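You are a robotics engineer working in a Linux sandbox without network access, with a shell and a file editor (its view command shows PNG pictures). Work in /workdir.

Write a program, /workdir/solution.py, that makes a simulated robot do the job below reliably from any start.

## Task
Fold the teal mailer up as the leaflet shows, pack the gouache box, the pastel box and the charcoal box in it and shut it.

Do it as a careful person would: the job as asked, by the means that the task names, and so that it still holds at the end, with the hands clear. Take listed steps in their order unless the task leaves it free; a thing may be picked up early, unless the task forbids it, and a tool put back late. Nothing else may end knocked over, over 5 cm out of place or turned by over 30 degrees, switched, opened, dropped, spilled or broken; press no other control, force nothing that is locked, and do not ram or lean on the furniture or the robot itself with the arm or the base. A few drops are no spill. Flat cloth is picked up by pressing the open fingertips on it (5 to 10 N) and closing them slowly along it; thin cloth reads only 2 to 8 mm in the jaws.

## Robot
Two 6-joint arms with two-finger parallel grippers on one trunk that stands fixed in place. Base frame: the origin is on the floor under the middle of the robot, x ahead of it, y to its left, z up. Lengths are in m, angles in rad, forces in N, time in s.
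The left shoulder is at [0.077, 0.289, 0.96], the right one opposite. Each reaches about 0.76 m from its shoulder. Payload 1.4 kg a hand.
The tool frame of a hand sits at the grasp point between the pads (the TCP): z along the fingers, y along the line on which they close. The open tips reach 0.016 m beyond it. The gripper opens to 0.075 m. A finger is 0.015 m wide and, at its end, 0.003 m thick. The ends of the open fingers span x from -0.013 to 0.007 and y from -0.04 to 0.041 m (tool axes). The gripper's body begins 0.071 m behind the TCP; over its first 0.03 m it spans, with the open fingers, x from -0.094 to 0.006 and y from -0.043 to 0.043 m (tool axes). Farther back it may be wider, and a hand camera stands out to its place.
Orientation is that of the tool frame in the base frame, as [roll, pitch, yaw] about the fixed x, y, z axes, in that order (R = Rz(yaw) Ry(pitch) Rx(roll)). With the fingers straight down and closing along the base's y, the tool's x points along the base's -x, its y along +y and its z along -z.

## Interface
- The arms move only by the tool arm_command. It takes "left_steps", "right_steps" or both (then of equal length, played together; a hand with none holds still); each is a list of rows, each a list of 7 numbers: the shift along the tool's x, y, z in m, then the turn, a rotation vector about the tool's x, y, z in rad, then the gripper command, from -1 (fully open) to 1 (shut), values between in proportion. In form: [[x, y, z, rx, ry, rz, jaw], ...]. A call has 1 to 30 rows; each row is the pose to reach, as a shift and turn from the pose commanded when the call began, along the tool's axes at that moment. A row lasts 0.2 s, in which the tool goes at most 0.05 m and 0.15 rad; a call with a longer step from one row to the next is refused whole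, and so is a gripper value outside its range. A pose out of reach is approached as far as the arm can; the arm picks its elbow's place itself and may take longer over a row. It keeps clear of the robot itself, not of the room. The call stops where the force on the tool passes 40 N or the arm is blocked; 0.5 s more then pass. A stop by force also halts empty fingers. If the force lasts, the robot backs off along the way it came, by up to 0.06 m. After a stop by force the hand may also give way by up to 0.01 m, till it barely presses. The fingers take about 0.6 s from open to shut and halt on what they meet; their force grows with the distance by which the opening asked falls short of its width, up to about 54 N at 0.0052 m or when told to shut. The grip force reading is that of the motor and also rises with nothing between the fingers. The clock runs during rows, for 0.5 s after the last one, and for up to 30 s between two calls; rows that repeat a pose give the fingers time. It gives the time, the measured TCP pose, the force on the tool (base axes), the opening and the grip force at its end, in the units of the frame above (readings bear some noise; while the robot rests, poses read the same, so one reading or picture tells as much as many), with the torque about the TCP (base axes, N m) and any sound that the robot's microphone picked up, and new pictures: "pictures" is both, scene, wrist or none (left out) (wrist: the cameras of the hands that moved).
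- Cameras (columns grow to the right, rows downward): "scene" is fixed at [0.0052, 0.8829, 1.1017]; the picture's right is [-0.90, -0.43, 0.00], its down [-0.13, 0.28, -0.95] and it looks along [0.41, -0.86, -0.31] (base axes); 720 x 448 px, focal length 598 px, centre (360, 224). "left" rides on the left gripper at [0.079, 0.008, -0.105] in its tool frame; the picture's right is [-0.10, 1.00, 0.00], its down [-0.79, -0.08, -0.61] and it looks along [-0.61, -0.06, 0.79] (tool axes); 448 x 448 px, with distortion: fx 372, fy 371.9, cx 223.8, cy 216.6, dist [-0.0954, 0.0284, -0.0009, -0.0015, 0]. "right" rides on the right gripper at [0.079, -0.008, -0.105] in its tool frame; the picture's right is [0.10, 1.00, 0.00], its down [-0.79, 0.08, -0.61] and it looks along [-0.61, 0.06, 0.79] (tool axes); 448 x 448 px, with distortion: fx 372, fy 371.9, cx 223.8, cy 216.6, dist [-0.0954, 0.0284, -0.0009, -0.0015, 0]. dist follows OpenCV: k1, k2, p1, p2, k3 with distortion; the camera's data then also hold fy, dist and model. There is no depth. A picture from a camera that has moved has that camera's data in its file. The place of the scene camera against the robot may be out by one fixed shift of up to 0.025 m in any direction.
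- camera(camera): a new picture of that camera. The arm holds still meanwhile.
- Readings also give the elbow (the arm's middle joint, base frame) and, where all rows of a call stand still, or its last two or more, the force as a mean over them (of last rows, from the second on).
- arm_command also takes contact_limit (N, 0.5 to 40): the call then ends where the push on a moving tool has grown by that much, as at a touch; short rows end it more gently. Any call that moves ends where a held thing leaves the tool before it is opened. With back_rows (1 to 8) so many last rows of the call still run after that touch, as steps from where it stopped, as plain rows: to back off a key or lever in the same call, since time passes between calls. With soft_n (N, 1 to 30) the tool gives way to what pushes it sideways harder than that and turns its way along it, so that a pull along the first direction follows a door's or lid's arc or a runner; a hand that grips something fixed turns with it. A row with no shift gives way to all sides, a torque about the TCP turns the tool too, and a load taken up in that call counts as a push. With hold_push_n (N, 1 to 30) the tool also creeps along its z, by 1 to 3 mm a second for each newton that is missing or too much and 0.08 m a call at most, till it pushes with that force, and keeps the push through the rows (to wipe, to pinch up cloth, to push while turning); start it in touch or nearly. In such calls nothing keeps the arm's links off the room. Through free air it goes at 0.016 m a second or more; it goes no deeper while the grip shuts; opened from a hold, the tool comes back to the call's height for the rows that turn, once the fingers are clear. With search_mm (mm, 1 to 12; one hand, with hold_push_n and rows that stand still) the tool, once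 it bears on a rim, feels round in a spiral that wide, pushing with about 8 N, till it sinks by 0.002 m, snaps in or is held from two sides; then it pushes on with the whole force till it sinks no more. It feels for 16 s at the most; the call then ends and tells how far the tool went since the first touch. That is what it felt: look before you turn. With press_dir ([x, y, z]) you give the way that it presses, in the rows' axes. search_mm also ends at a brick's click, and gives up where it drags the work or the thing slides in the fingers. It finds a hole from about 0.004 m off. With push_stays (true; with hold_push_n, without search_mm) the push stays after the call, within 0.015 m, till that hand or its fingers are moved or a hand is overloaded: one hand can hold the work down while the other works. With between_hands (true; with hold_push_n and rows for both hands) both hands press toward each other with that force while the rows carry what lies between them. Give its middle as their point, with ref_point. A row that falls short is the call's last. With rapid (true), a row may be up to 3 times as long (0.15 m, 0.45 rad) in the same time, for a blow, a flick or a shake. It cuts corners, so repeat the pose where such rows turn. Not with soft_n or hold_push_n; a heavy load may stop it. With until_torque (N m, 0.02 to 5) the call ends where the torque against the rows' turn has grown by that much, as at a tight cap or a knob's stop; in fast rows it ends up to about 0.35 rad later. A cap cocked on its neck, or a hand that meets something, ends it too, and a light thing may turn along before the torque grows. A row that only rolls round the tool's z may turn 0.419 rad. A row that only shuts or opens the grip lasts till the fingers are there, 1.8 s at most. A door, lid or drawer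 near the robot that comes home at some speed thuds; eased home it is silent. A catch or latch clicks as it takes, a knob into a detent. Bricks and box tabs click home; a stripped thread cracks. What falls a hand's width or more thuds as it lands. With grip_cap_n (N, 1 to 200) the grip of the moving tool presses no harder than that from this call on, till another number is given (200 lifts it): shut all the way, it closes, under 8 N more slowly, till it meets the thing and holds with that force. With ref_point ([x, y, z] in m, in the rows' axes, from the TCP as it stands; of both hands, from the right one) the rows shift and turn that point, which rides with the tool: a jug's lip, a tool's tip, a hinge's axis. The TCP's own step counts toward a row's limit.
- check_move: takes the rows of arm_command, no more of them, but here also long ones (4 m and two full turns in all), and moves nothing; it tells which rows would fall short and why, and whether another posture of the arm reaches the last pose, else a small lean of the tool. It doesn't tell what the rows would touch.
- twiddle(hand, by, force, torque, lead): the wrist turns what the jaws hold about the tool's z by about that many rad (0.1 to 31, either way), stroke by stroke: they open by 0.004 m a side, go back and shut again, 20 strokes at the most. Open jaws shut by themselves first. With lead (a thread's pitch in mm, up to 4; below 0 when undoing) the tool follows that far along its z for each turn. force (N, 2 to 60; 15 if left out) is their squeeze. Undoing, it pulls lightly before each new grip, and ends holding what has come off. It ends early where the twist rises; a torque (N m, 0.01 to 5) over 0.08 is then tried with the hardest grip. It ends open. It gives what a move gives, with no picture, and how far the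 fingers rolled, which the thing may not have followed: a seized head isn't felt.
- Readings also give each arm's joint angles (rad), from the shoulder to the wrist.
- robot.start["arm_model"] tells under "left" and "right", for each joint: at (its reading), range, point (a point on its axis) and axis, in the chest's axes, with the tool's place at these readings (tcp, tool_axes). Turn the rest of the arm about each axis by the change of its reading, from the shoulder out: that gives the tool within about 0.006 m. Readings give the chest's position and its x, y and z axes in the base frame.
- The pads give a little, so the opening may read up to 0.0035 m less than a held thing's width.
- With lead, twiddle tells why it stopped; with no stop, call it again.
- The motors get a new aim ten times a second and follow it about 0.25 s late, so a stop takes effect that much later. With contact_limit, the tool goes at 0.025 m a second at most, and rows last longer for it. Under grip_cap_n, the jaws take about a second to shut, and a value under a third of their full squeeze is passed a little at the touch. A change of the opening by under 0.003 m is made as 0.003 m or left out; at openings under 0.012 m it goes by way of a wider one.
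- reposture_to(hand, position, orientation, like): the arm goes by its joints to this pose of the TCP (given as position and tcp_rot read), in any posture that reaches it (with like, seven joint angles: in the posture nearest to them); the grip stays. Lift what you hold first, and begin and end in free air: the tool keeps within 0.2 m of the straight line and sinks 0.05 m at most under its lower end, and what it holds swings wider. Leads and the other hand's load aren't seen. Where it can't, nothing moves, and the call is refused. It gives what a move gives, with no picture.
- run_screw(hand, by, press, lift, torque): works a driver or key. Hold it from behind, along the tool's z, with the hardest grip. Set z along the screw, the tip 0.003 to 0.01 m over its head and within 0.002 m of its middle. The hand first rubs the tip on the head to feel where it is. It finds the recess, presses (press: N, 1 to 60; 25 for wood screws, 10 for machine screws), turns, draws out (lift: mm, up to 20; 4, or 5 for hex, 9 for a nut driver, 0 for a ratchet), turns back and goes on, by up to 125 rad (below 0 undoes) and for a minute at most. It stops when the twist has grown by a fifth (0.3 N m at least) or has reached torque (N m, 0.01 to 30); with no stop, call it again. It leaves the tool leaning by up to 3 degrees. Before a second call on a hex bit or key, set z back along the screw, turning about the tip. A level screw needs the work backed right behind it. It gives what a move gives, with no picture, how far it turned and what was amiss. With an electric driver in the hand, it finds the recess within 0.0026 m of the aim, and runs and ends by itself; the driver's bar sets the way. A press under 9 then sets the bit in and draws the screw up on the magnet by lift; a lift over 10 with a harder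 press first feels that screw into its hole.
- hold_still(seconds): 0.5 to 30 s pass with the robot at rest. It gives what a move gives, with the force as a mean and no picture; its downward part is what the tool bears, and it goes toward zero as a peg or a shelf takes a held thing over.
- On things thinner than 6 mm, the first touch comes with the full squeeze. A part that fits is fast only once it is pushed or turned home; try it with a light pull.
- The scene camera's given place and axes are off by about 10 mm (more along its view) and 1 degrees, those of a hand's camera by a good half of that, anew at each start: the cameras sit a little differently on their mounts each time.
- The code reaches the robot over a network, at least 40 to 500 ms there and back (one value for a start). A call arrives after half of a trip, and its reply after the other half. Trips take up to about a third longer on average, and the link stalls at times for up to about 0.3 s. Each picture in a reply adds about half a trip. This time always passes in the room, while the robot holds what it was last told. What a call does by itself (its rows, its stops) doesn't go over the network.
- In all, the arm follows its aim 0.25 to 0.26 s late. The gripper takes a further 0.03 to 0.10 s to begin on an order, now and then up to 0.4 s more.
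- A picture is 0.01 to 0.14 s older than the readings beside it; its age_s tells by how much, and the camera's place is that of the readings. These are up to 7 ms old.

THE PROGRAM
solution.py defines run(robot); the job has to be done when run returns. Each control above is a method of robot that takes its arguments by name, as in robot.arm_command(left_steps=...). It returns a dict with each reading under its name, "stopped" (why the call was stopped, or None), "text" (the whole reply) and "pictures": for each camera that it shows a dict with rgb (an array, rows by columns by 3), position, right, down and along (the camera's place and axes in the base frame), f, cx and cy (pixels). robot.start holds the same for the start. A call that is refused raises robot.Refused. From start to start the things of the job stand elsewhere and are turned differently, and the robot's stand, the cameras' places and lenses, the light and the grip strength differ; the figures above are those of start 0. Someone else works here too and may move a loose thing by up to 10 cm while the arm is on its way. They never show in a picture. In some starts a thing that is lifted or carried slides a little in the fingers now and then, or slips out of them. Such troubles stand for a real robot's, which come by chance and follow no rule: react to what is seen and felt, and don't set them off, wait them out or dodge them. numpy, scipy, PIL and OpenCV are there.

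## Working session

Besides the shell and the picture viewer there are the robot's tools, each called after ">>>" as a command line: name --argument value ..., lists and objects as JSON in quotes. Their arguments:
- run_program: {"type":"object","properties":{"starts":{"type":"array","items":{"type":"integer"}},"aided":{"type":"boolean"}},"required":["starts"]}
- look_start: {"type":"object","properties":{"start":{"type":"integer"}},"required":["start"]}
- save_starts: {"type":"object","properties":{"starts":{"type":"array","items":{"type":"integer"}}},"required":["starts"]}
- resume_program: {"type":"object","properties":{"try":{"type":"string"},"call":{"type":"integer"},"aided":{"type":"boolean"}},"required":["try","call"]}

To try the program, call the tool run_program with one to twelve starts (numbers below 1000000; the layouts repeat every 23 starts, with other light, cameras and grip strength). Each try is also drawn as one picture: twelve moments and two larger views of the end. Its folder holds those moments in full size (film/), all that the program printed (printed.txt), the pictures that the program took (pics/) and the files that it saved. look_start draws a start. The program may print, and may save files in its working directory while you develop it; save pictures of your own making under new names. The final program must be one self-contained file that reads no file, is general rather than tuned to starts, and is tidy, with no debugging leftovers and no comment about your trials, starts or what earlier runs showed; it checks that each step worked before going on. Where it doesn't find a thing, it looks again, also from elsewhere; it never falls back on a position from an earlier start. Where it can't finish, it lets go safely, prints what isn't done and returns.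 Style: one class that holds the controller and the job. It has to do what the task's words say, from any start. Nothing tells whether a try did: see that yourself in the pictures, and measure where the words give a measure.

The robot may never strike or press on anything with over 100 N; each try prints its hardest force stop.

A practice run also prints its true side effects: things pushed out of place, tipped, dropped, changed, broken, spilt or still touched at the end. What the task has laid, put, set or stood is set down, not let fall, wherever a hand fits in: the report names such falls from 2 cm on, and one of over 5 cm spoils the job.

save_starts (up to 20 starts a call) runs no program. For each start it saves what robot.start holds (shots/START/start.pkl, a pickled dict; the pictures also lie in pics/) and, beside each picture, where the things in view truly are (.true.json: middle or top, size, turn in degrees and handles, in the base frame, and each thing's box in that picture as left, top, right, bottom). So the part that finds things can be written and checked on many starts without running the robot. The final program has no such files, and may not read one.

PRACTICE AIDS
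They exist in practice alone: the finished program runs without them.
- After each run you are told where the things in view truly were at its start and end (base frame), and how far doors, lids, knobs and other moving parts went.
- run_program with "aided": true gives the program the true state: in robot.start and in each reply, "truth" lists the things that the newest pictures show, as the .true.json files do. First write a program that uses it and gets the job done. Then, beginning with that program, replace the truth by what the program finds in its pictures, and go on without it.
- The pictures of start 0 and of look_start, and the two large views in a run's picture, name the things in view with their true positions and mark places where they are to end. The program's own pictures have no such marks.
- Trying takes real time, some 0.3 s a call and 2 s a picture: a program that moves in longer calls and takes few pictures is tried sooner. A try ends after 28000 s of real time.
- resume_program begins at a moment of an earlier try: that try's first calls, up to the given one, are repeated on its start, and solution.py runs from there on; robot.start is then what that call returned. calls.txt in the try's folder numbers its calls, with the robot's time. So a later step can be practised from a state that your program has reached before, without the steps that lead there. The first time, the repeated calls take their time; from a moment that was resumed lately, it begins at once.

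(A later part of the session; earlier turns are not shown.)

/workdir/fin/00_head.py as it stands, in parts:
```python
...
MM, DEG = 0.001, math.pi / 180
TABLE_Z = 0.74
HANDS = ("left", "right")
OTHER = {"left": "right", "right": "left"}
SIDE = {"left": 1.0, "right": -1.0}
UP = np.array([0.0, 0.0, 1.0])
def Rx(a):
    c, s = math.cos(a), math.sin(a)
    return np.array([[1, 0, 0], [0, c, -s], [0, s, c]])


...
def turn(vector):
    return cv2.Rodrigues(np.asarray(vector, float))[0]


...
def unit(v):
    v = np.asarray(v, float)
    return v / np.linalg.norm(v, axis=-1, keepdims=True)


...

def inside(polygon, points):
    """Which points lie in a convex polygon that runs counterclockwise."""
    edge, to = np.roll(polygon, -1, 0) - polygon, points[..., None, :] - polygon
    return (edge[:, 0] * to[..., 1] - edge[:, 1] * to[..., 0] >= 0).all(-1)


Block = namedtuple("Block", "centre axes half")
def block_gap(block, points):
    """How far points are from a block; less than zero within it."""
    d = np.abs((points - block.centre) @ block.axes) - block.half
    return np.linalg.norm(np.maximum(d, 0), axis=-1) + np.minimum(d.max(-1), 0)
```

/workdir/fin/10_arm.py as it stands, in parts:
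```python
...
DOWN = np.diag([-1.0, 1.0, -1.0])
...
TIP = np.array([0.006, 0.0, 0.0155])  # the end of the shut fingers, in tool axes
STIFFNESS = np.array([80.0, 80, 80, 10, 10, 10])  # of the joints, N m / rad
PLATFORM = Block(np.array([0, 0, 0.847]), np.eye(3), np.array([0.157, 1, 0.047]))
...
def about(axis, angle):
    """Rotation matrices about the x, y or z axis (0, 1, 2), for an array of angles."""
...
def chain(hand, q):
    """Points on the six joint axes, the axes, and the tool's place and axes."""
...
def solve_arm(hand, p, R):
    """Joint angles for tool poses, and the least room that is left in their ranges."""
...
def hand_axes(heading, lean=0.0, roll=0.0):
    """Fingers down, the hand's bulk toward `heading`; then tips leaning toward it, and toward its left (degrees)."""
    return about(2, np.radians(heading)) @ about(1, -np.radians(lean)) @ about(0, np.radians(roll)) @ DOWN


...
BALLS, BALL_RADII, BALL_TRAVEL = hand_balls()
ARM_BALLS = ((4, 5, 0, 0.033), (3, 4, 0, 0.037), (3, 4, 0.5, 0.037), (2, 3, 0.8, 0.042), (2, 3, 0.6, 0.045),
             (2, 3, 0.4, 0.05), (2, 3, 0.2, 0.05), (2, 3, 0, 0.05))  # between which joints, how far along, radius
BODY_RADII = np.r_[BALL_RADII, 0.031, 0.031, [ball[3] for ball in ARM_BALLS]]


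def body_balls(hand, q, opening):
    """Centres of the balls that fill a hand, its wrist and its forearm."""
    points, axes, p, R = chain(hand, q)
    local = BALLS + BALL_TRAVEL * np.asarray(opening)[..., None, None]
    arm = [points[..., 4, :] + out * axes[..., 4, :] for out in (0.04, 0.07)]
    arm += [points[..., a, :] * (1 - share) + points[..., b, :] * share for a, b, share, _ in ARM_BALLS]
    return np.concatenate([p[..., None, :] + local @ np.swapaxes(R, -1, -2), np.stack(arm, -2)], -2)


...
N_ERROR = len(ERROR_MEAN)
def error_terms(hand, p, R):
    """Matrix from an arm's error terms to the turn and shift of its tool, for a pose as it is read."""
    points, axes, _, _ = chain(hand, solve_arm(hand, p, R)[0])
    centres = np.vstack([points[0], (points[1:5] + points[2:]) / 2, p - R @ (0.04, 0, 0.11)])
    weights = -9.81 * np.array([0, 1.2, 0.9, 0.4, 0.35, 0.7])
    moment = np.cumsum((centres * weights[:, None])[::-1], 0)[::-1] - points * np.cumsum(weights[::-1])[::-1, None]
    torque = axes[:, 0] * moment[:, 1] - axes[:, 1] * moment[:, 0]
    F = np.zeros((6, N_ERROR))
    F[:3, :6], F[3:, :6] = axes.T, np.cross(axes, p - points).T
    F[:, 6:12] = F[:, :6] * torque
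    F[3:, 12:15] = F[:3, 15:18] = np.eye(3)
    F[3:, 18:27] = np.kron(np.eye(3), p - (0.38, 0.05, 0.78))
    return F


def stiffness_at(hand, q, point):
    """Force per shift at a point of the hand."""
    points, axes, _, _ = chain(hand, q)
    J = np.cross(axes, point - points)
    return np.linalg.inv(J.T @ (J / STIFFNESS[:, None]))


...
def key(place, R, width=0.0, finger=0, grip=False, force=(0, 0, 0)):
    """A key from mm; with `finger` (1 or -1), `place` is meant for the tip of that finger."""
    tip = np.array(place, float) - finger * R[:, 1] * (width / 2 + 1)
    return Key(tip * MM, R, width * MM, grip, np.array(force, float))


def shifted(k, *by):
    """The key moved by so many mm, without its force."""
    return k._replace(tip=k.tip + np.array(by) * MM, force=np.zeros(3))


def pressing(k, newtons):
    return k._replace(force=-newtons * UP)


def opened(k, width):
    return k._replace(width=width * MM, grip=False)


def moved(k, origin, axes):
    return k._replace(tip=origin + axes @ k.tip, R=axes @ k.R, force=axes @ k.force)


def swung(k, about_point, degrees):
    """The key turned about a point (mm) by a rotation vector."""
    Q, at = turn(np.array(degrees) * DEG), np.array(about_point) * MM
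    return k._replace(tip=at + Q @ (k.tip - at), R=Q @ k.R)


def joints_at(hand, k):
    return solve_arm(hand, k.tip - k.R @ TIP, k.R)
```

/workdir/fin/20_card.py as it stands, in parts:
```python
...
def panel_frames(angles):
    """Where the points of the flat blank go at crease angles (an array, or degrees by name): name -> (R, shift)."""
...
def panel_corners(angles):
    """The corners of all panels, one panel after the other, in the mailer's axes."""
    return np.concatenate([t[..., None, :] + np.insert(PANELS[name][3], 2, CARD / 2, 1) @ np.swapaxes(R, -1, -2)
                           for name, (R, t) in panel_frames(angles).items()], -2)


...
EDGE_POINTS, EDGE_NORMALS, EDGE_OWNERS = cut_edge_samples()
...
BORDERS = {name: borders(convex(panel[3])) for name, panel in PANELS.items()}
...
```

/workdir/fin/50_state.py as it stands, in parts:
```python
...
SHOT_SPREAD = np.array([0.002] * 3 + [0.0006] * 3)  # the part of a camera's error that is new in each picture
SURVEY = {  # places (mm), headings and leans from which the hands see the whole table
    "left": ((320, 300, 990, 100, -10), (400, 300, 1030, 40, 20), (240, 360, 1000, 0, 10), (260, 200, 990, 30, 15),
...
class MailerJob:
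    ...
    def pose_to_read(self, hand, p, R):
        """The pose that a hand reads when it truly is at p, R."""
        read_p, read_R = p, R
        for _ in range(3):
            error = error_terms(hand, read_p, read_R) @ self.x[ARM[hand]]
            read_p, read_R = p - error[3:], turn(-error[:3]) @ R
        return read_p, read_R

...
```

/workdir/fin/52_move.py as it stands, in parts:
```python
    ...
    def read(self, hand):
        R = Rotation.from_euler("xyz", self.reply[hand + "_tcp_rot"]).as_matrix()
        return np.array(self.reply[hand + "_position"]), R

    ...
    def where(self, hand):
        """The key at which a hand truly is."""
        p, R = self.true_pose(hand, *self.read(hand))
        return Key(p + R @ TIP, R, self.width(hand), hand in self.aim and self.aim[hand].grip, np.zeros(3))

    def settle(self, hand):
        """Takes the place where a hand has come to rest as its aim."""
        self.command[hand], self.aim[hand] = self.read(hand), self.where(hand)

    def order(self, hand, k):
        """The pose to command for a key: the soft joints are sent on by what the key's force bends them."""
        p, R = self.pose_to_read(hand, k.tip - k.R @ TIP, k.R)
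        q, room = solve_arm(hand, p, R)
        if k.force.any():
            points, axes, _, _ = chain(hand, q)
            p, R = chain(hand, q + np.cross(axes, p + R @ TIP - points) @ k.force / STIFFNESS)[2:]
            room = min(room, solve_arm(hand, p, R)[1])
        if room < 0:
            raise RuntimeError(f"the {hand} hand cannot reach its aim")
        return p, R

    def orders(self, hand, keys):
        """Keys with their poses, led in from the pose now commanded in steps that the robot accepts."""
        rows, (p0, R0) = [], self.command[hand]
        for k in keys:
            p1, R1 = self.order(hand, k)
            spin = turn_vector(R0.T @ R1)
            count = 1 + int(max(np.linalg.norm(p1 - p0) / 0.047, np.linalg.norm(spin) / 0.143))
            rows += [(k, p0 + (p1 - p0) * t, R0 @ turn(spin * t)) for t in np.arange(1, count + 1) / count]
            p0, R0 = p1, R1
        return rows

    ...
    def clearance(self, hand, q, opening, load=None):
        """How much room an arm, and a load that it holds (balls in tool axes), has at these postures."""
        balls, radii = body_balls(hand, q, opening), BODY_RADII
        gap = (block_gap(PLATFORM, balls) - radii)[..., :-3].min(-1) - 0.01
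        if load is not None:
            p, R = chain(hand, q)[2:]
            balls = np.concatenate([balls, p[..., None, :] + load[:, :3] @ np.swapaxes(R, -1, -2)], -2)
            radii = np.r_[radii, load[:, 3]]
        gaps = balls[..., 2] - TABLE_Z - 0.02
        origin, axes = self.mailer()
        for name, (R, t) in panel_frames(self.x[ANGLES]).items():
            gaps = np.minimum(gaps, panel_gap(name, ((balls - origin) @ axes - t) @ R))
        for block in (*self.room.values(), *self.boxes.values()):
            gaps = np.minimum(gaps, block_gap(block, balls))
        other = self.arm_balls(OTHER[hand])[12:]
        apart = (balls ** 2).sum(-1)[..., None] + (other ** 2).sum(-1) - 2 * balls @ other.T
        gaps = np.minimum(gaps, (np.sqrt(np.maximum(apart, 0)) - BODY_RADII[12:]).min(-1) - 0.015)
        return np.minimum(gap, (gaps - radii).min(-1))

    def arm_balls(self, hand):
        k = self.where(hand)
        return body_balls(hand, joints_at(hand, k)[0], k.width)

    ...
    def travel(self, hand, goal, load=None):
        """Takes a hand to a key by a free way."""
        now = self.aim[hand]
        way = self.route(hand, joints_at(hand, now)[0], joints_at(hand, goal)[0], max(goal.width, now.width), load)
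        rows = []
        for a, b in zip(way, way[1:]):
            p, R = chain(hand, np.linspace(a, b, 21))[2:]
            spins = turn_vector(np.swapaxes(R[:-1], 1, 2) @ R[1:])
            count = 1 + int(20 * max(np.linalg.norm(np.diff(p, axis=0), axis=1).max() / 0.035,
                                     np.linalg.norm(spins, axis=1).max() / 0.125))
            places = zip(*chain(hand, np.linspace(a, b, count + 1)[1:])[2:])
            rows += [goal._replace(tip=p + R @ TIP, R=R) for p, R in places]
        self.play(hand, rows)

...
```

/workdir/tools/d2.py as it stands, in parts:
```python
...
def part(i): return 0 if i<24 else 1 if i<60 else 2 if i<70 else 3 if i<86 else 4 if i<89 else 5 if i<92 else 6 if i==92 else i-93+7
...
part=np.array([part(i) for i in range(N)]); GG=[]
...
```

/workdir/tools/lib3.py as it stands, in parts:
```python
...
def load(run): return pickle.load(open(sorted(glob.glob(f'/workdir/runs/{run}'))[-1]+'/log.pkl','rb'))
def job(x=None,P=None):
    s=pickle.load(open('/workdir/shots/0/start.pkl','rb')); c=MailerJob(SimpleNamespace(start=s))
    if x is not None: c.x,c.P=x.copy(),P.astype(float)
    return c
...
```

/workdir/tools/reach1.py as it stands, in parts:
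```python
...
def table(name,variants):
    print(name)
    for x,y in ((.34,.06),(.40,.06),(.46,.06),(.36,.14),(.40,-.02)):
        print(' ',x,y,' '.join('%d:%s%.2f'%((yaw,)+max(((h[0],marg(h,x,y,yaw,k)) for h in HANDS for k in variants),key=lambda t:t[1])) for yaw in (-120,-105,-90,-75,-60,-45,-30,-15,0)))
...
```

View /workdir/view/a.png

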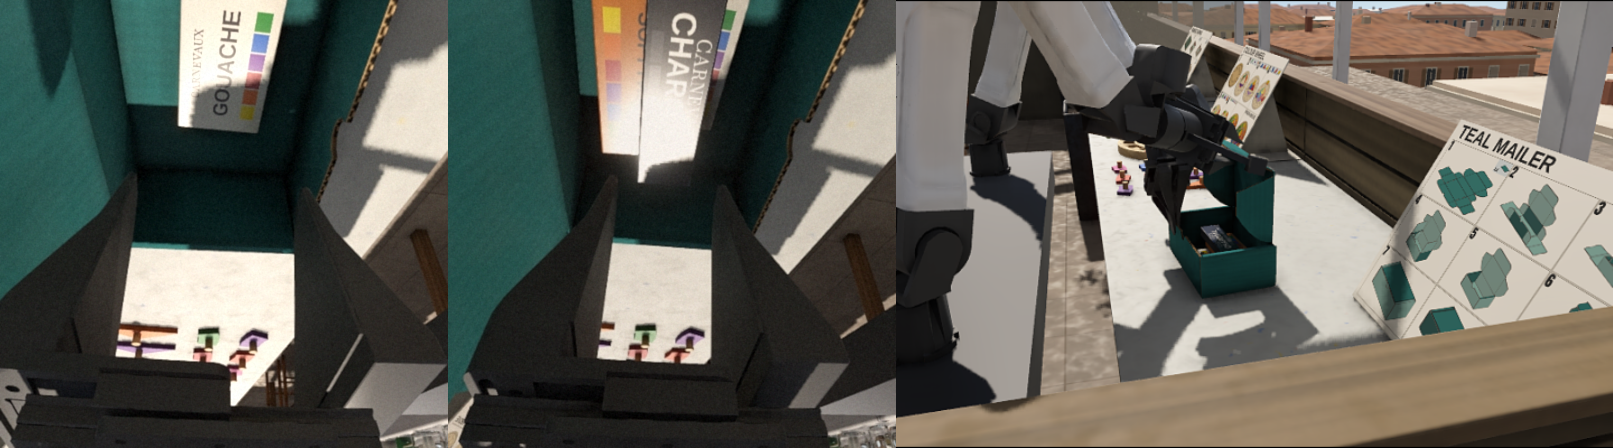

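```bash
cd /workdir && cp -r fin fin_bak6 && python3 - <<'E'
import re
def sub(f,a,b,n=1):
    s=open(f).read(); assert a in s,(f,a); open(f,'w').write(s.replace(a,b) if n==0 else s.replace(a,b,n))
sub('fin/00_head.py','''    return cv2.Rodrigues(np.asarray(vector, float))[0]
''','''    return Rotation.from_rotvec(np.array(vector, float)).as_matrix()
''')
sub('fin/00_head.py','''def inside(polygon, points):
    """Which points lie in a convex polygon that runs counterclockwise."""
    edge, to = np.roll(polygon, -1, 0) - polygon, points[..., None, :] - polygon
    return (edge[:, 0] * to[..., 1] - edge[:, 1] * to[..., 0] >= 0).all(-1)
''','''def transposed(M):
    return np.swapaxes(M, -1, -2)


def least_gaps(a, a_radii, b, b_radii):
    """For each ball of a, the gap to the nearest ball of b."""
    squares = (a ** 2).sum(-1)[..., None] + (b ** 2).sum(-1)[..., None, :] - 2 * a @ transposed(b)
    return (np.sqrt(np.maximum(squares, 0)) - b_radii).min(-1) - a_radii
''')
sub('fin/10_arm.py','''    """Fingers down, the hand's bulk toward `heading`; then tips leaning toward it, and toward its left (degrees)."""
    return about(2, np.radians(heading)) @ about(1, -np.radians(lean)) @ about(0, np.radians(roll)) @ DOWN''','''    """Fingers down, the hand's bulk toward `heading`, the tips leaning toward it and rolled to its left (degrees)."""
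    return about(2, np.radians(heading)) @ about(0, np.radians(roll)) @ about(1, -np.radians(lean)) @ DOWN''')
sub('fin/10_arm.py','local @ np.swapaxes(R, -1, -2)','local @ transposed(R)')
s=open('fin/10_arm.py').read()
a=s.index('    centres = np.vstack([points[0]'); b=s.index('def stiffness_at')
s=s[:a]+'''    links = (points[..., 1:5, :] + points[..., 2:, :]) / 2
    centres = np.concatenate([points[..., :1, :], links, (p - R @ (0.04, 0, 0.11))[..., None, :]], -2)
    borne = np.triu(np.ones((6, 6))) * -9.81 * np.array([0, 1.2, 0.9, 0.4, 0.35, 0.7])
    moment = borne @ centres - points * borne.sum(1)[:, None]
    torque = axes[..., 0] * moment[..., 1] - axes[..., 1] * moment[..., 0]
    F = np.zeros(p.shape[:-1] + (6, N_ERROR))
    F[..., :3, :6], F[..., 3:, :6] = transposed(axes), transposed(np.cross(axes, p[..., None, :] - points))
    F[..., 6:12] = F[..., :6] * torque[..., None, :]
    F[..., 3:, 12:15] = F[..., :3, 15:18] = np.eye(3)
    for i in range(3):
        F[..., 3 + i, 18 + 3 * i:21 + 3 * i] = p - (0.38, 0.05, 0.78)
    return F


'''+s[b:]
s=s.replace('''    return k._replace(tip=at + Q @ (k.tip - at), R=Q @ k.R)
''','''    return k._replace(tip=at + Q @ (k.tip - at), R=Q @ k.R)


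def mirrored(k):
    flip = np.array([-1.0, 1, 1])
    return k._replace(tip=flip * k.tip, R=flip[:, None] * k.R * (1, -1, 1), force=flip * k.force)
''')
s=s.replace('''    tip = np.array(place, float) - finger * R[:, 1] * (width / 2 + 1)''','''    tip = np.array(place, float) - finger * R[..., 1] * (width / 2 + 1)''')
open('fin/10_arm.py','w').write(s)
sub('fin/20_card.py','@ np.swapaxes(R, -1, -2)','@ transposed(R)')
sub('fin/50_state.py','''            read_p, read_R = p - error[3:], turn(-error[:3]) @ R''','''            read_p, read_R = p - error[..., 3:], turn(-error[..., :3]) @ R''')
s=open('fin/52_move.py').read()
a=s.index('    def order(self'); b=s.index('    def orders')
s=s[:a]+'''    def order(self, hand, k):
        """The pose to command for a key, and the joints' room there; soft joints are sent on by what its force bends."""
        p, R = self.pose_to_read(hand, k.tip - k.R @ TIP, k.R)
        q, room = solve_arm(hand, p, R)
        if k.force.any():
            points, axes, _, _ = chain(hand, q)
            torque = (np.cross(axes, (p + R @ TIP)[..., None, :] - points) * k.force[..., None, :]).sum(-1)
            p, R = chain(hand, q + torque / STIFFNESS)[2:]
            room = np.minimum(room, solve_arm(hand, p, R)[1])
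        return p, R, room

'''+s[b:]
s=s.replace('''            p1, R1 = self.order(hand, k)
''','''            p1, R1, room = self.order(hand, k)
            if room < -0.02:
                raise RuntimeError(f"the {hand} hand cannot reach its aim")
''')
s=s.replace('load[:, :3] @ np.swapaxes(R, -1, -2)','load[:, :3] @ transposed(R)').replace('np.swapaxes(R[:-1], 1, 2)','transposed(R[:-1])')
s=s.replace('''        other = self.arm_balls(OTHER[hand])[12:]
        apart = (balls ** 2).sum(-1)[..., None] + (other ** 2).sum(-1) - 2 * balls @ other.T
        gaps = np.minimum(gaps, (np.sqrt(np.maximum(apart, 0)) - BODY_RADII[12:]).min(-1) - 0.015)
''','''        gaps = np.minimum(gaps, least_gaps(balls, 0.015, self.arm_balls(OTHER[hand])[12:], BODY_RADII[12:]))
''')
open('fin/52_move.py','w').write(s)
E
cat > fin/40_keys.py <<'E'
# ---------------------------------------------------------------- how the hands fold
# Keys in the mailer's axes, from mm and degrees. Where there are two sides, they are those of the right one.

BENDING = 0.67  # the moment at which a crease yields, in N mm for each mm of its length
Path = namedtuple("Path", "come sweep leave")


def point_on(name, flat, angles):
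    """Where a point of the flat blank is at these crease angles."""
    R, t = panel_frames(angles)[name]
    return R @ flat + t / MM


def inward(name, angles):
    """The normal of a panel's inner face."""
    return panel_frames(angles)[name][0][:, 2]


def touching(name, flat, angles, R, newtons):
    """The key at which the shut fingers push on the outer face of a panel."""
    Q, t = panel_frames(angles)[name]
    k = key(point_on(name, (*flat, 0), angles), R, force=Q[:, 2] * newtons)
    balls, radii = (k.tip + (BALLS[:55] - TIP) @ R.T - t) @ Q, BALL_RADII[:55]
    beside = np.maximum((balls[:, :2] @ BORDERS[name][0].T - BORDERS[name][1]).max(-1), 0)
    depth = np.where(beside < radii, balls[:, 2] + np.sqrt(np.maximum(radii ** 2 - beside ** 2, 0)), -1)
    return k._replace(tip=k.tip - Q[:, 2] * depth.max())


def crease_pinch(name, z, roll, width, back=0, newtons=0, grip=False):
    """One fingertip behind the crease of the flat front wall or tuck, the other at its edge; rolling lifts the edge."""
    s, u, v = (1, -45, -57) if name == "front" else (-1, 0, 236)
    return key((u, v + s * back, z), hand_axes(0, 2, -s * roll), width, s, grip, -newtons * UP)


def base_hold(z, newtons=0):
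    return key((-25, -5, z), hand_axes(0, 0, -45), force=-newtons * UP)


def front_wall_path():
    def at(v, z, roll=55, force=(0, 0, 0)):
        return key((28, v, z), hand_axes(0, 0, roll), force=force)

    sweep = [at(-109, 18, force=2 * inward("front", {"front": 25})), at(-99, 33, force=3 * inward("front", {"front": 40}))]
    for a in range(55, 161, 15):
        newtons = BENDING * 190 / 52 + a / 40
        sweep.append(at(*point_on("front", (0, -111, -1.5), {"front": a})[1:], force=newtons * inward("front", {"front": a})))
    return Path([at(-145, 45), at(-145, 12), at(-145, 4), at(-116, 5)], sweep,
                [at(-30, 45, 65), at(-62, 58), at(-110, 62), at(-130, 90)])


def back_wall_path():
    def at(v, z, roll=-55, width=0, force=(0, 0, 0)):
        return key((0, v, z), hand_axes(0, 0, roll), width, -1, force=force)

    def on_wall(a, v=114, width=0, newtons=0):
        return at(*point_on("back", (0, v, -1.5), {"back": a})[1:], -55, width, newtons * inward("back", {"back": a}))

    come = [at(315, 60, -42), at(315, 12, -45), at(315, 5, -50), at(291, 6, -50),
            at(272, 46, -52), at(268, 48, width=45), at(118, 48, width=45)]
    sweep = [on_wall(a, v, width, BENDING * 190 / (v - 59) + more) for a, v, width, more in (
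        (48, 120, 45, 1.5), (60, 116, 45, 1.5), (75, 114, 45, 1.5), (90, 114, 45, 1.5), (105, 114, 20, 1.5),
        (120, 114, 0, 1.5), (134, 114, 0, 1.5), (146, 114, 0, 2.5), (153, 114, 0, 3.5), (156, 114, 0, 4.5))]
    return Path(come, sweep, [*map(on_wall, (140, 125, 110, 90, 70)), at(130, 60), at(190, 60)])


def back_ear_path(back):
    sweep = [touching("right back ear", (132, 92), {"back": back + give, "right back ear": a},
                      hand_axes(90, lean, roll), (a > 0) * BENDING * 62 / 40)
             for a, give, lean, roll in ((-15, -3, 30, 50), (15, 3, 30, 50), (40, 8, 32, 48), (65, 8, 35, 45),
                                         (88, 3, 38, 40), (108, -3, 42, 33), (128, -8, 45, 24), (148, -12, 45, 14))]
    return Path([shifted(sweep[0], 45, 5, 25), sweep[0]], sweep[1:],
                [shifted(sweep[6], 0, -5, 0), shifted(sweep[5], 0, -10, 5), shifted(sweep[4], 10, -15, 15),
                 shifted(sweep[3], 50, -35, 60)])


def front_ear_path():
    sweep = [touching("right front ear", (130, -94), {"front": 90, "right front ear": a}, hand_axes(90, 18, 20),
                      min(max(a / 16, 0), 1) * BENDING * 62 / 38) for a in (-35, 5, 35, 60, 85, 105, 130, 155)]
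    return Path([shifted(sweep[0], 20, 0, 60), sweep[0]], sweep[1:],
                [*(shifted(k, 0, 0, 0) for k in sweep[6:3:-1]), shifted(sweep[3], 10, 5, 0), shifted(sweep[3], 40, 0, 70)])


def lid_lean_path():
    """Bends the lid back, so that the side walls pass its wings."""
    def at(a, off=0, newtons=0):
        angles = {"back": 92, "lid": a}
        return key(point_on("lid", (30, 225, 3 + off), angles), hand_axes(90, 55), force=-newtons * inward("lid", angles))

    return Path([at(0, 30), at(0)], [at(-15, 0, 2), at(-33, 0, 3)], [at(-20), at(0, 30)])


def side_path():
    """From under the flap: raises the outer wall, and rolls the inner wall over it with the second finger."""
    sweep = []
    for outer, top, inner, width, lean, roll in (
            (20, 5, 5, 0, 8, 55), (35, 8, 8, 25, 8, 52), (50, 8, 8, 45, 10, 50), (70, 8, 8, 55, 14, 50),
            (88, 12, 10, 60, 18, 48), (90, 40, 12, 62, 20, 46), (90, 65, 12, 64, 22, 42), (90, 88, 12, 66, 22, 33),
            (90, 97, 25, 62, 22, 20), (90, 97, 43, 50, 22, 10), (90, 97, 60, 36, 22, 3)):
        angles = {"right outer": outer, "right top": top, "right inner": inner}
        force = inward("right inner", angles) * min(top / 16, 1) * BENDING * 111 / 45
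        sweep.append(key(point_on("right inner", (214, -5, -1.5), angles), hand_axes(90, lean, roll), width, 1, force=force))
    come = [key((u, -5, z), hand_axes(90, 8, 55), 0, 1) for u, z in ((262, 45), (262, 7), (226, 7), (213, 16))]
    return Path(come, sweep, [astride_side(28, 26, 88), astride_side(13, 28, 87), astride_side(13, 18, 92)])


def astride_side(z, width, u=94.5, grip=False):
    return key((u, -5, z), hand_axes(90, 22), width, grip=grip)


def on_side(z, newtons=0):
    """The flat of the fingers across the top of the side wall."""
    return key((82, -5, z), hand_axes(90, 8, 55), force=-newtons * UP)


def wing_path(lid):
    sweep = [touching("right wing", (133, 188), {"back": 90, "lid": lid + give, "right wing": a},
                      hand_axes(90, lean, roll), (a > 0) * BENDING * 105 / 46)
             for a, give, lean, roll in ((-22, 0, 22, 52), (15, 7, 25, 50), (45, 8, 30, 48), (75, 4, 35, 45),
                                         (100, -2, 40, 40), (122, -6, 44, 32), (142, -9, 46, 24), (160, -11, 46, 18))]
    return Path([shifted(sweep[0], 50, 0, 20), sweep[0]], sweep[1:],
                [*(shifted(k, 0, 0, 0) for k in sweep[6:3:-1]), shifted(sweep[3], 10, 0, 0), shifted(sweep[3], 50, -10, 20)])


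def tuck_path(lid, tuck):
    """Takes the tuck by its faces and bends it over, then brings the lid upright."""
    def at(lid, tuck, width, back=0, z=1.5):
        Q, t = panel_frames({"back": 90, "lid": lid, "tuck": tuck})["tuck"]
        along = unit((-1, -1, 0))
        return key(Q @ ((25, 275, z) - back * along) + t / MM, Q @ np.c_[np.cross(UP, along), UP, along], width,
                   grip=width == 3)

    aside = -35 * math.sin((45 - tuck) * DEG)
    come = [at(lid, 45, 70, 45, aside), at(lid, 45, 70, 0, aside), at(lid, 42, 40, 0, aside * 2 / 3),
            at(lid, 42, 20, 0, aside / 6), at(lid, 42, 3)]
    return Path(come, [at(lid - 2, 75, 3), at(-30, 95, 3), at(-35, 114, 3)],
                [at(-28, 90, 3), at(-15, 66, 3), at(0, 62, 3), at(14, 60, 3), at(2, 60, 3), at(2, 60, 30), at(2, 60, 30, 50)])


def shutting_path(lid, tuck):
    """One finger on the lid and one on the tuck steer the tuck behind the front wall; then the first presses it home."""
    def astride(lid, tuck, roll, width=None, effort=1.0):
        angles = {"back": 90, "lid": lid, "tuck": tuck}
        on_tuck, corner = point_on("tuck", (0, 279, -0.5), angles), point_on("lid", (0, 241, -0.5), angles)
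        across, normal = Rx(-roll * DEG)[:, 1], inward("lid", angles)
        width = width or (corner - on_tuck) @ normal / (across @ normal)
        force = effort * (2.6 * inward("tuck", angles) + 1.6 * (tuck > 90) * normal)
        return key(on_tuck + across * width / 2, hand_axes(180, 42, roll), width - 1, force=force)

    def on_lid(lid, roll, width, newtons, off=0):
        angles = {"back": 90, "lid": lid}
        return key(point_on("lid", (0, 205, -0.5 - off), angles), hand_axes(180, 42, roll), width, -1,
                   force=newtons * inward("lid", angles))

    start = astride(lid, tuck, 15, 52, 0)
    sweep = [astride(6, 78, 15, 50, 0.5)] + [astride(*step) for step in (
        (12, 95, 15), (22, 110, 8), (36, 112, -5), (48, 112, -16), (56, 112, -24), (63, 112, -31), (71, 112, -36))]
    return Path([shifted(start, 0, 0, 25), start], sweep,
                [on_lid(72, -25, 47, 3), on_lid(74, -10, 52, 3), on_lid(80, 12, 50, 4), on_lid(87, 12, 50, 6),
                 on_lid(92, 12, 50, 9), on_lid(90, 12, 50, 0, 60)])


def in_tray(z, width, grip=True, newtons=0):
    return key((0, 2, z), hand_axes(180, 15), width, grip=grip, force=-newtons * UP)


# Where a hand holds the mailer while the other one works on its right side: the key, and the wall that bears it.
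HOLDS = {
    "front wall": (key((-55, -58, 40), hand_axes(0, 30), 3, grip=True), "front"),
    "front rim": (key((-52, -58, 46), hand_axes(0, 45), 3, grip=True), "front"),
    "back ear": (key((-95, 25, 35), hand_axes(90, 44), 3, grip=True), "back"),
    "side wall": (mirrored(astride_side(13, 10, grip=True)), "base"),
}


def for_side(side, keys):
    return list(keys) if side == "right" else [mirrored(k) for k in keys]


def both_sides(*names, angle=90):
    return {f"{side} {name}": angle for side in HANDS for name in names}


WALLS_UP = {"front": 90, "back": 80, "tuck": 14}
EARS_IN = {**WALLS_UP, "back": 90, "lid": -21, **both_sides("front ear", "back ear")}
TRAY = {**EARS_IN, **both_sides("outer", "top", "inner")}
READY = {**TRAY, "lid": 0, "tuck": 64, **both_sides("wing")}

# A stage of the job: a handy place for the mailer, its shape, and the keys that the hands go through together.
Stage = namedtuple("Stage", "place shapes moves")


def stages():
    def keys(*paths):
        return [k for path in paths for k in path.come[:2] + path.sweep[::-2] + path.leave[-1:]]

    def held(side, hold, work):
        k = HOLDS[hold][0]
        return [{OTHER[side]: for_side(side, [pressing(k, 15)]), side: for_side(side, work)},
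                {OTHER[side]: for_side(side, [opened(shifted(k, 0, 0, 60), 40)])}]

    def pinches(name):
        return [crease_pinch(name, 3, roll, 68, newtons=24) for roll in (-3, 32)] + [crease_pinch(name, 40, -3, 75)]

    front, back, side = front_wall_path(), back_wall_path(), side_path()
    facing, ears = (0.44, 0.06, -90 * DEG), keys(back_ear_path(78), front_ear_path())
    sides = keys(side) + [astride_side(100, 30), on_side(70, 16)]
    found = {
        "walls": Stage((0.385, 0.05, 5 * DEG), [{}], [
            {"right": pinches("front")}, {"left": pinches("tuck")}, {"left": [base_hold(3, 20)], "right": keys(front)},
            {"right": front.sweep[-1:], "left": keys(back) + back.come[2:]}, *held("right", "front wall", [])]),
        "right ears": Stage(facing, [WALLS_UP], held("right", "front wall", ears)),
        "left ears": Stage(facing, [WALLS_UP], held("left", "front wall", ears) + held("right", "back ear", [])),
        "right side": Stage(facing, [EARS_IN], held("right", "back ear", sides + keys(lid_lean_path()))),
        "left side": Stage(facing, [{**TRAY, "left outer": 0, "left top": 0, "left inner": 0}], held("left", "side wall", sides)),
        "packing": Stage(facing, [TRAY], [{"right": [in_tray(7, 60), in_tray(110, 60)]}]),
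        "left wing": Stage(facing, [TRAY], held("left", "front rim", keys(wing_path(-21)))),
        "right wing": Stage(facing, [TRAY], held("right", "front rim", keys(wing_path(-21)))),
        "tuck": Stage(facing, [TRAY], held("right", "front rim", [k for part in tuck_path(-21, 14) for k in part[::2]])),
        "shutting": Stage((0.415, 0.02, -100 * DEG), [READY], [{"right": keys(shutting_path(0, 64))}]),
    }
    return found


STAGES = stages()


E
cat > fin/60_plan.py <<'E'
    # ------------------------------------------------------------ finding room

    def room_for(self, points, radii=0.0):
        """The least gap between balls and the fixed things round the table."""
        return np.min([(block_gap(block, points) - radii).min(-1) for block in self.room.values()], 0)

    def on_table(self, points):
        """How far points are within the table's edges."""
        return (self.table.half - np.abs((points - self.table.centre) @ self.table.axes))[..., :2].min(-1)

    def room_for_mailer(self, shape, places):
        origin, axes = placed(places)
        points = origin[:, None] + rim(shape) @ transposed(axes)
        gap = np.minimum(self.room_for(points), block_gap(PLATFORM, points).min(-1))
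        return np.minimum(gap, self.on_table(points[:, :4]).min(-1) + 0.01)

    def room_for_arm(self, hand, k):
        """An arm's balls at keys, and its least room: to the things round it, and in its joints at 0.1 m a radian."""
        balls = body_balls(hand, joints_at(hand, k)[0], k.width)
        gap = np.minimum(self.room_for(balls[..., OUTER_BALLS, :], BODY_RADII[OUTER_BALLS]),
                         (block_gap(PLATFORM, balls[..., 60:-3, :]) - BODY_RADII[60:-3]).min(-1) - 0.012)
        return balls, np.minimum(gap, 0.1 * self.order(hand, k)[2])

    def room_for_stage(self, stage, places):
        """The least room that the mailer and the arms have in a stage, with the mailer at each of many places."""
        room = np.min([self.room_for_mailer(shape, places) for shape in stage.shapes], 0)
        for move in stage.moves:
            arms = {hand: [] for hand in HANDS}
            for hand, keys in move.items():
                for k in keys:
                    balls, gap = self.room_for_arm(hand, moved(k, *placed(places)))
                    for other in arms[OTHER[hand]]:
                        for a, b in ((balls, other), (other, balls)):
                            apart = least_gaps(a[:, -10:], BODY_RADII[-10:], b[:, 70:], BODY_RADII[70:])
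                            gap = np.minimum(gap, apart.min(-1) - 0.022)
                    arms[hand].append(balls)
                    room = np.minimum(room, gap)
        return room

    def best_place(self, *names):
        """The place for the mailer with most room for a stage and, where that costs little, for the next ones."""
        random, best = np.random.default_rng(1), np.array([STAGES[names[0]].place])
        for count, spread in ((250, 1.0), (100, 0.4), (80, 0.15)):
            moves = random.normal(size=(count, 3)) * (0.035, 0.07, 14 * DEG) * spread
            places = np.r_[best, best[random.integers(len(best), size=count)] + moves]
            rooms = np.minimum([self.room_for_stage(STAGES[name], places) for name in names], AMPLE)
            score = rooms[0] + 0.3 * rooms[1:].sum(0) - 0.01 * place_distance(places, STAGES[names[0]].place)
            best = places[np.argsort(-score)[:6]]
        return best[0]

E
cat >> fin/20_card.py <<'E'
def rim(angles):
    """Points all round the mailer, in its axes; the first four are the corners of its base."""
    frames = panel_frames(angles)
    edges = [frames[name][0] @ point + frames[name][1] for name, point in zip(EDGE_OWNERS[::9], EDGE_POINTS[::9])]
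    return np.r_[panel_corners(angles), edges]


def placed(places):
    """The mailer's origin and axes for places (x, y, turn) on the table."""
    places = np.asarray(places, float)
    return places * (1, 1, 0) + TABLE_Z * UP, about(2, places[..., 2])


def place_distance(a, b):
    return np.linalg.norm((np.asarray(a) - b) * (1, 1, 0.17), axis=-1)


E
python3 - <<'E'
s=open('/workdir/fin/10_arm.py').read()
s=s.replace('''BODY_RADII = np.r_[BALL_RADII, 0.031, 0.031, [ball[3] for ball in ARM_BALLS]]
''','''BODY_RADII = np.r_[BALL_RADII, 0.031, 0.031, [ball[3] for ball in ARM_BALLS]]
OUTER_BALLS = np.r_[0, 1, 4, 5, 34, 35, 52, 53, 60, 61, 68:74, 76:87:3, 77, 83, 86:len(BODY_RADII)]  # enough for its outline
''')
open('/workdir/fin/10_arm.py','w').write(s)
s=open('/workdir/fin/50_state.py').read()
s=s.replace('''SURVEY = {''','''AMPLE = 0.025  # room that is not worth adding to
SURVEY = {''')
open('/workdir/fin/50_state.py','w').write(s)
E
cat >> tools/lib3.py <<'E'
def roomjob(n):
    d=pickle.load(open(f'/workdir/view/room{n}.pkl','rb')); c=job(d['x'],d['P']); c.room={k:Block(*b) for k,b in d['room']}; c.table=Block(*d['table']); c.found={k:np.array(v) for k,v in d['boxes'].items()}
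    for h in HANDS: c.reply[h+'_position'],c.reply[h+'_tcp_rot']=[.25,.3*SIDE[h],1.],[math.pi,0,math.pi]; c.settle(h)
    return c
LAY=(0,1,5,9,10,11,15,16,17,18,19,21)
E
cat > tools/pl0.py <<'E'
import sys; sys.path.insert(0,'tools'); from lib3 import *
print(list(STAGES))
for n in map(int,sys.argv[1:]) if sys.argv[1:] else LAY:
    c=roomjob(n); t0=time.time(); s=''
    for name in STAGES:
        p=c.best_place(name); r=c.room_for_stage(STAGES[name],p[None])[0]; s+=f' {p[0]*100:.0f},{p[1]*100:.0f},{p[2]/DEG:.0f}:{r*1000:.0f}'
    print(n,s,f'{time.time()-t0:.0f}s')
E
python3 -c "
import sys; sys.path.insert(0,'tools'); from lib3 import *
print(len(BALLS),len(BODY_RADII)); print((BALLS[OUTER_BALLS[OUTER_BALLS<len(BALLS)]]*1000).round().astype(int).tolist())"; python3 tools/pl0.py
```

```text
93 103
[[-6, -2, 14], [-6, 2, 14], [6, -2, 14], [6, 2, 14], [-32, -5, -20], [-32, 5, -20], [-58, -10, -45], [-58, 10, -45], [-82, -14, -60], [-82, 14, -60], [-7, -14, -60], [-7, 14, -60], [-80, -34, -75], [-80, -12, -75], [-80, 12, -75], [-80, 34, -75], [-56, 12, -75], [-32, -12, -75], [-7, -34, -75], [-7, 34, -75], [-56, 34, -75], [-7, -12, -75], [-44, 0, -108], [-44, 0, -136], [-44, 0, -165], [5, 0, -100], [28, 0, -106], [50, 0, -110], [76, 0, -110]]
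['walls', 'right ears', 'left ears', 'right side', 'left side', 'packing', 'left wing', 'right wing', 'tuck', 'shutting']
0  38,4,11:24 44,6,-90:31 44,6,-90:46 46,7,-105:25 44,6,-90:37 41,5,-88:26 44,6,-90:58 44,6,-90:42 44,6,-90:42 41,2,-103:27 3s
1  40,-1,-2:26 44,6,-90:30 44,6,-90:46 46,10,-102:26 45,4,-92:25 42,4,-88:26 44,6,-90:67 44,6,-90:42 44,6,-90:36 41,2,-103:27 3s
5  42,1,7:12 44,6,-90:46 43,6,-87:30 46,10,-101:24 44,6,-86:27 41,4,-89:25 44,7,-86:25 44,6,-90:65 44,6,-90:43 42,4,-108:26 2s
9  38,5,12:13 44,6,-90:25 44,6,-90:46 47,4,-108:25 44,6,-90:31 41,5,-93:25 44,6,-90:65 44,6,-90:37 44,6,-90:43 40,2,-104:27 3s
10  40,-3,6:15 44,6,-90:42 43,6,-86:26 45,10,-101:24 42,5,-78:27 41,4,-91:25 43,7,-86:26 44,6,-90:42 44,6,-90:42 41,2,-104:28 3s
11  40,2,13:19 44,6,-90:46 44,6,-90:46 47,6,-106:25 44,6,-90:37 41,3,-91:25 44,6,-90:65 44,6,-90:77 44,6,-90:39 40,2,-103:29 3s
15  38,1,6:16 44,6,-90:46 44,5,-91:28 46,7,-105:25 43,6,-78:27 41,3,-94:29 44,6,-90:33 44,6,-90:71 44,6,-90:39 41,1,-106:26 3s
16  38,4,9:25 44,6,-90:33 44,6,-90:46 45,10,-102:25 44,6,-90:37 42,5,-87:25 44,6,-90:61 44,6,-90:44 44,6,-90:37 41,2,-103:27 2s
17  42,-1,9:27 44,6,-90:46 44,6,-90:46 48,6,-106:26 44,4,-93:27 42,4,-94:26 44,6,-90:58 44,6,-90:77 44,6,-90:44 41,1,-101:27 3s
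18  38,1,-1:9 46,4,-111:26 44,6,-90:34 46,6,-107:25 44,6,-90:31 41,5,-93:25 44,6,-90:43 42,6,-93:27 44,6,-90:43 41,2,-104:26 3s
19  41,3,13:25 44,6,-90:46 44,6,-90:46 46,7,-105:25 44,6,-90:37 42,4,-89:26 44,6,-90:61 44,6,-90:76 44,6,-90:37 41,2,-102:26 2s
21  37,-6,6:7 43,6,-92:26 46,6,-71:27 44,10,-100:24 42,3,-74:29 42,4,-89:25 41,5,-77:26 44,6,-90:26 44,6,-90:26 41,2,-103:26 2s
```

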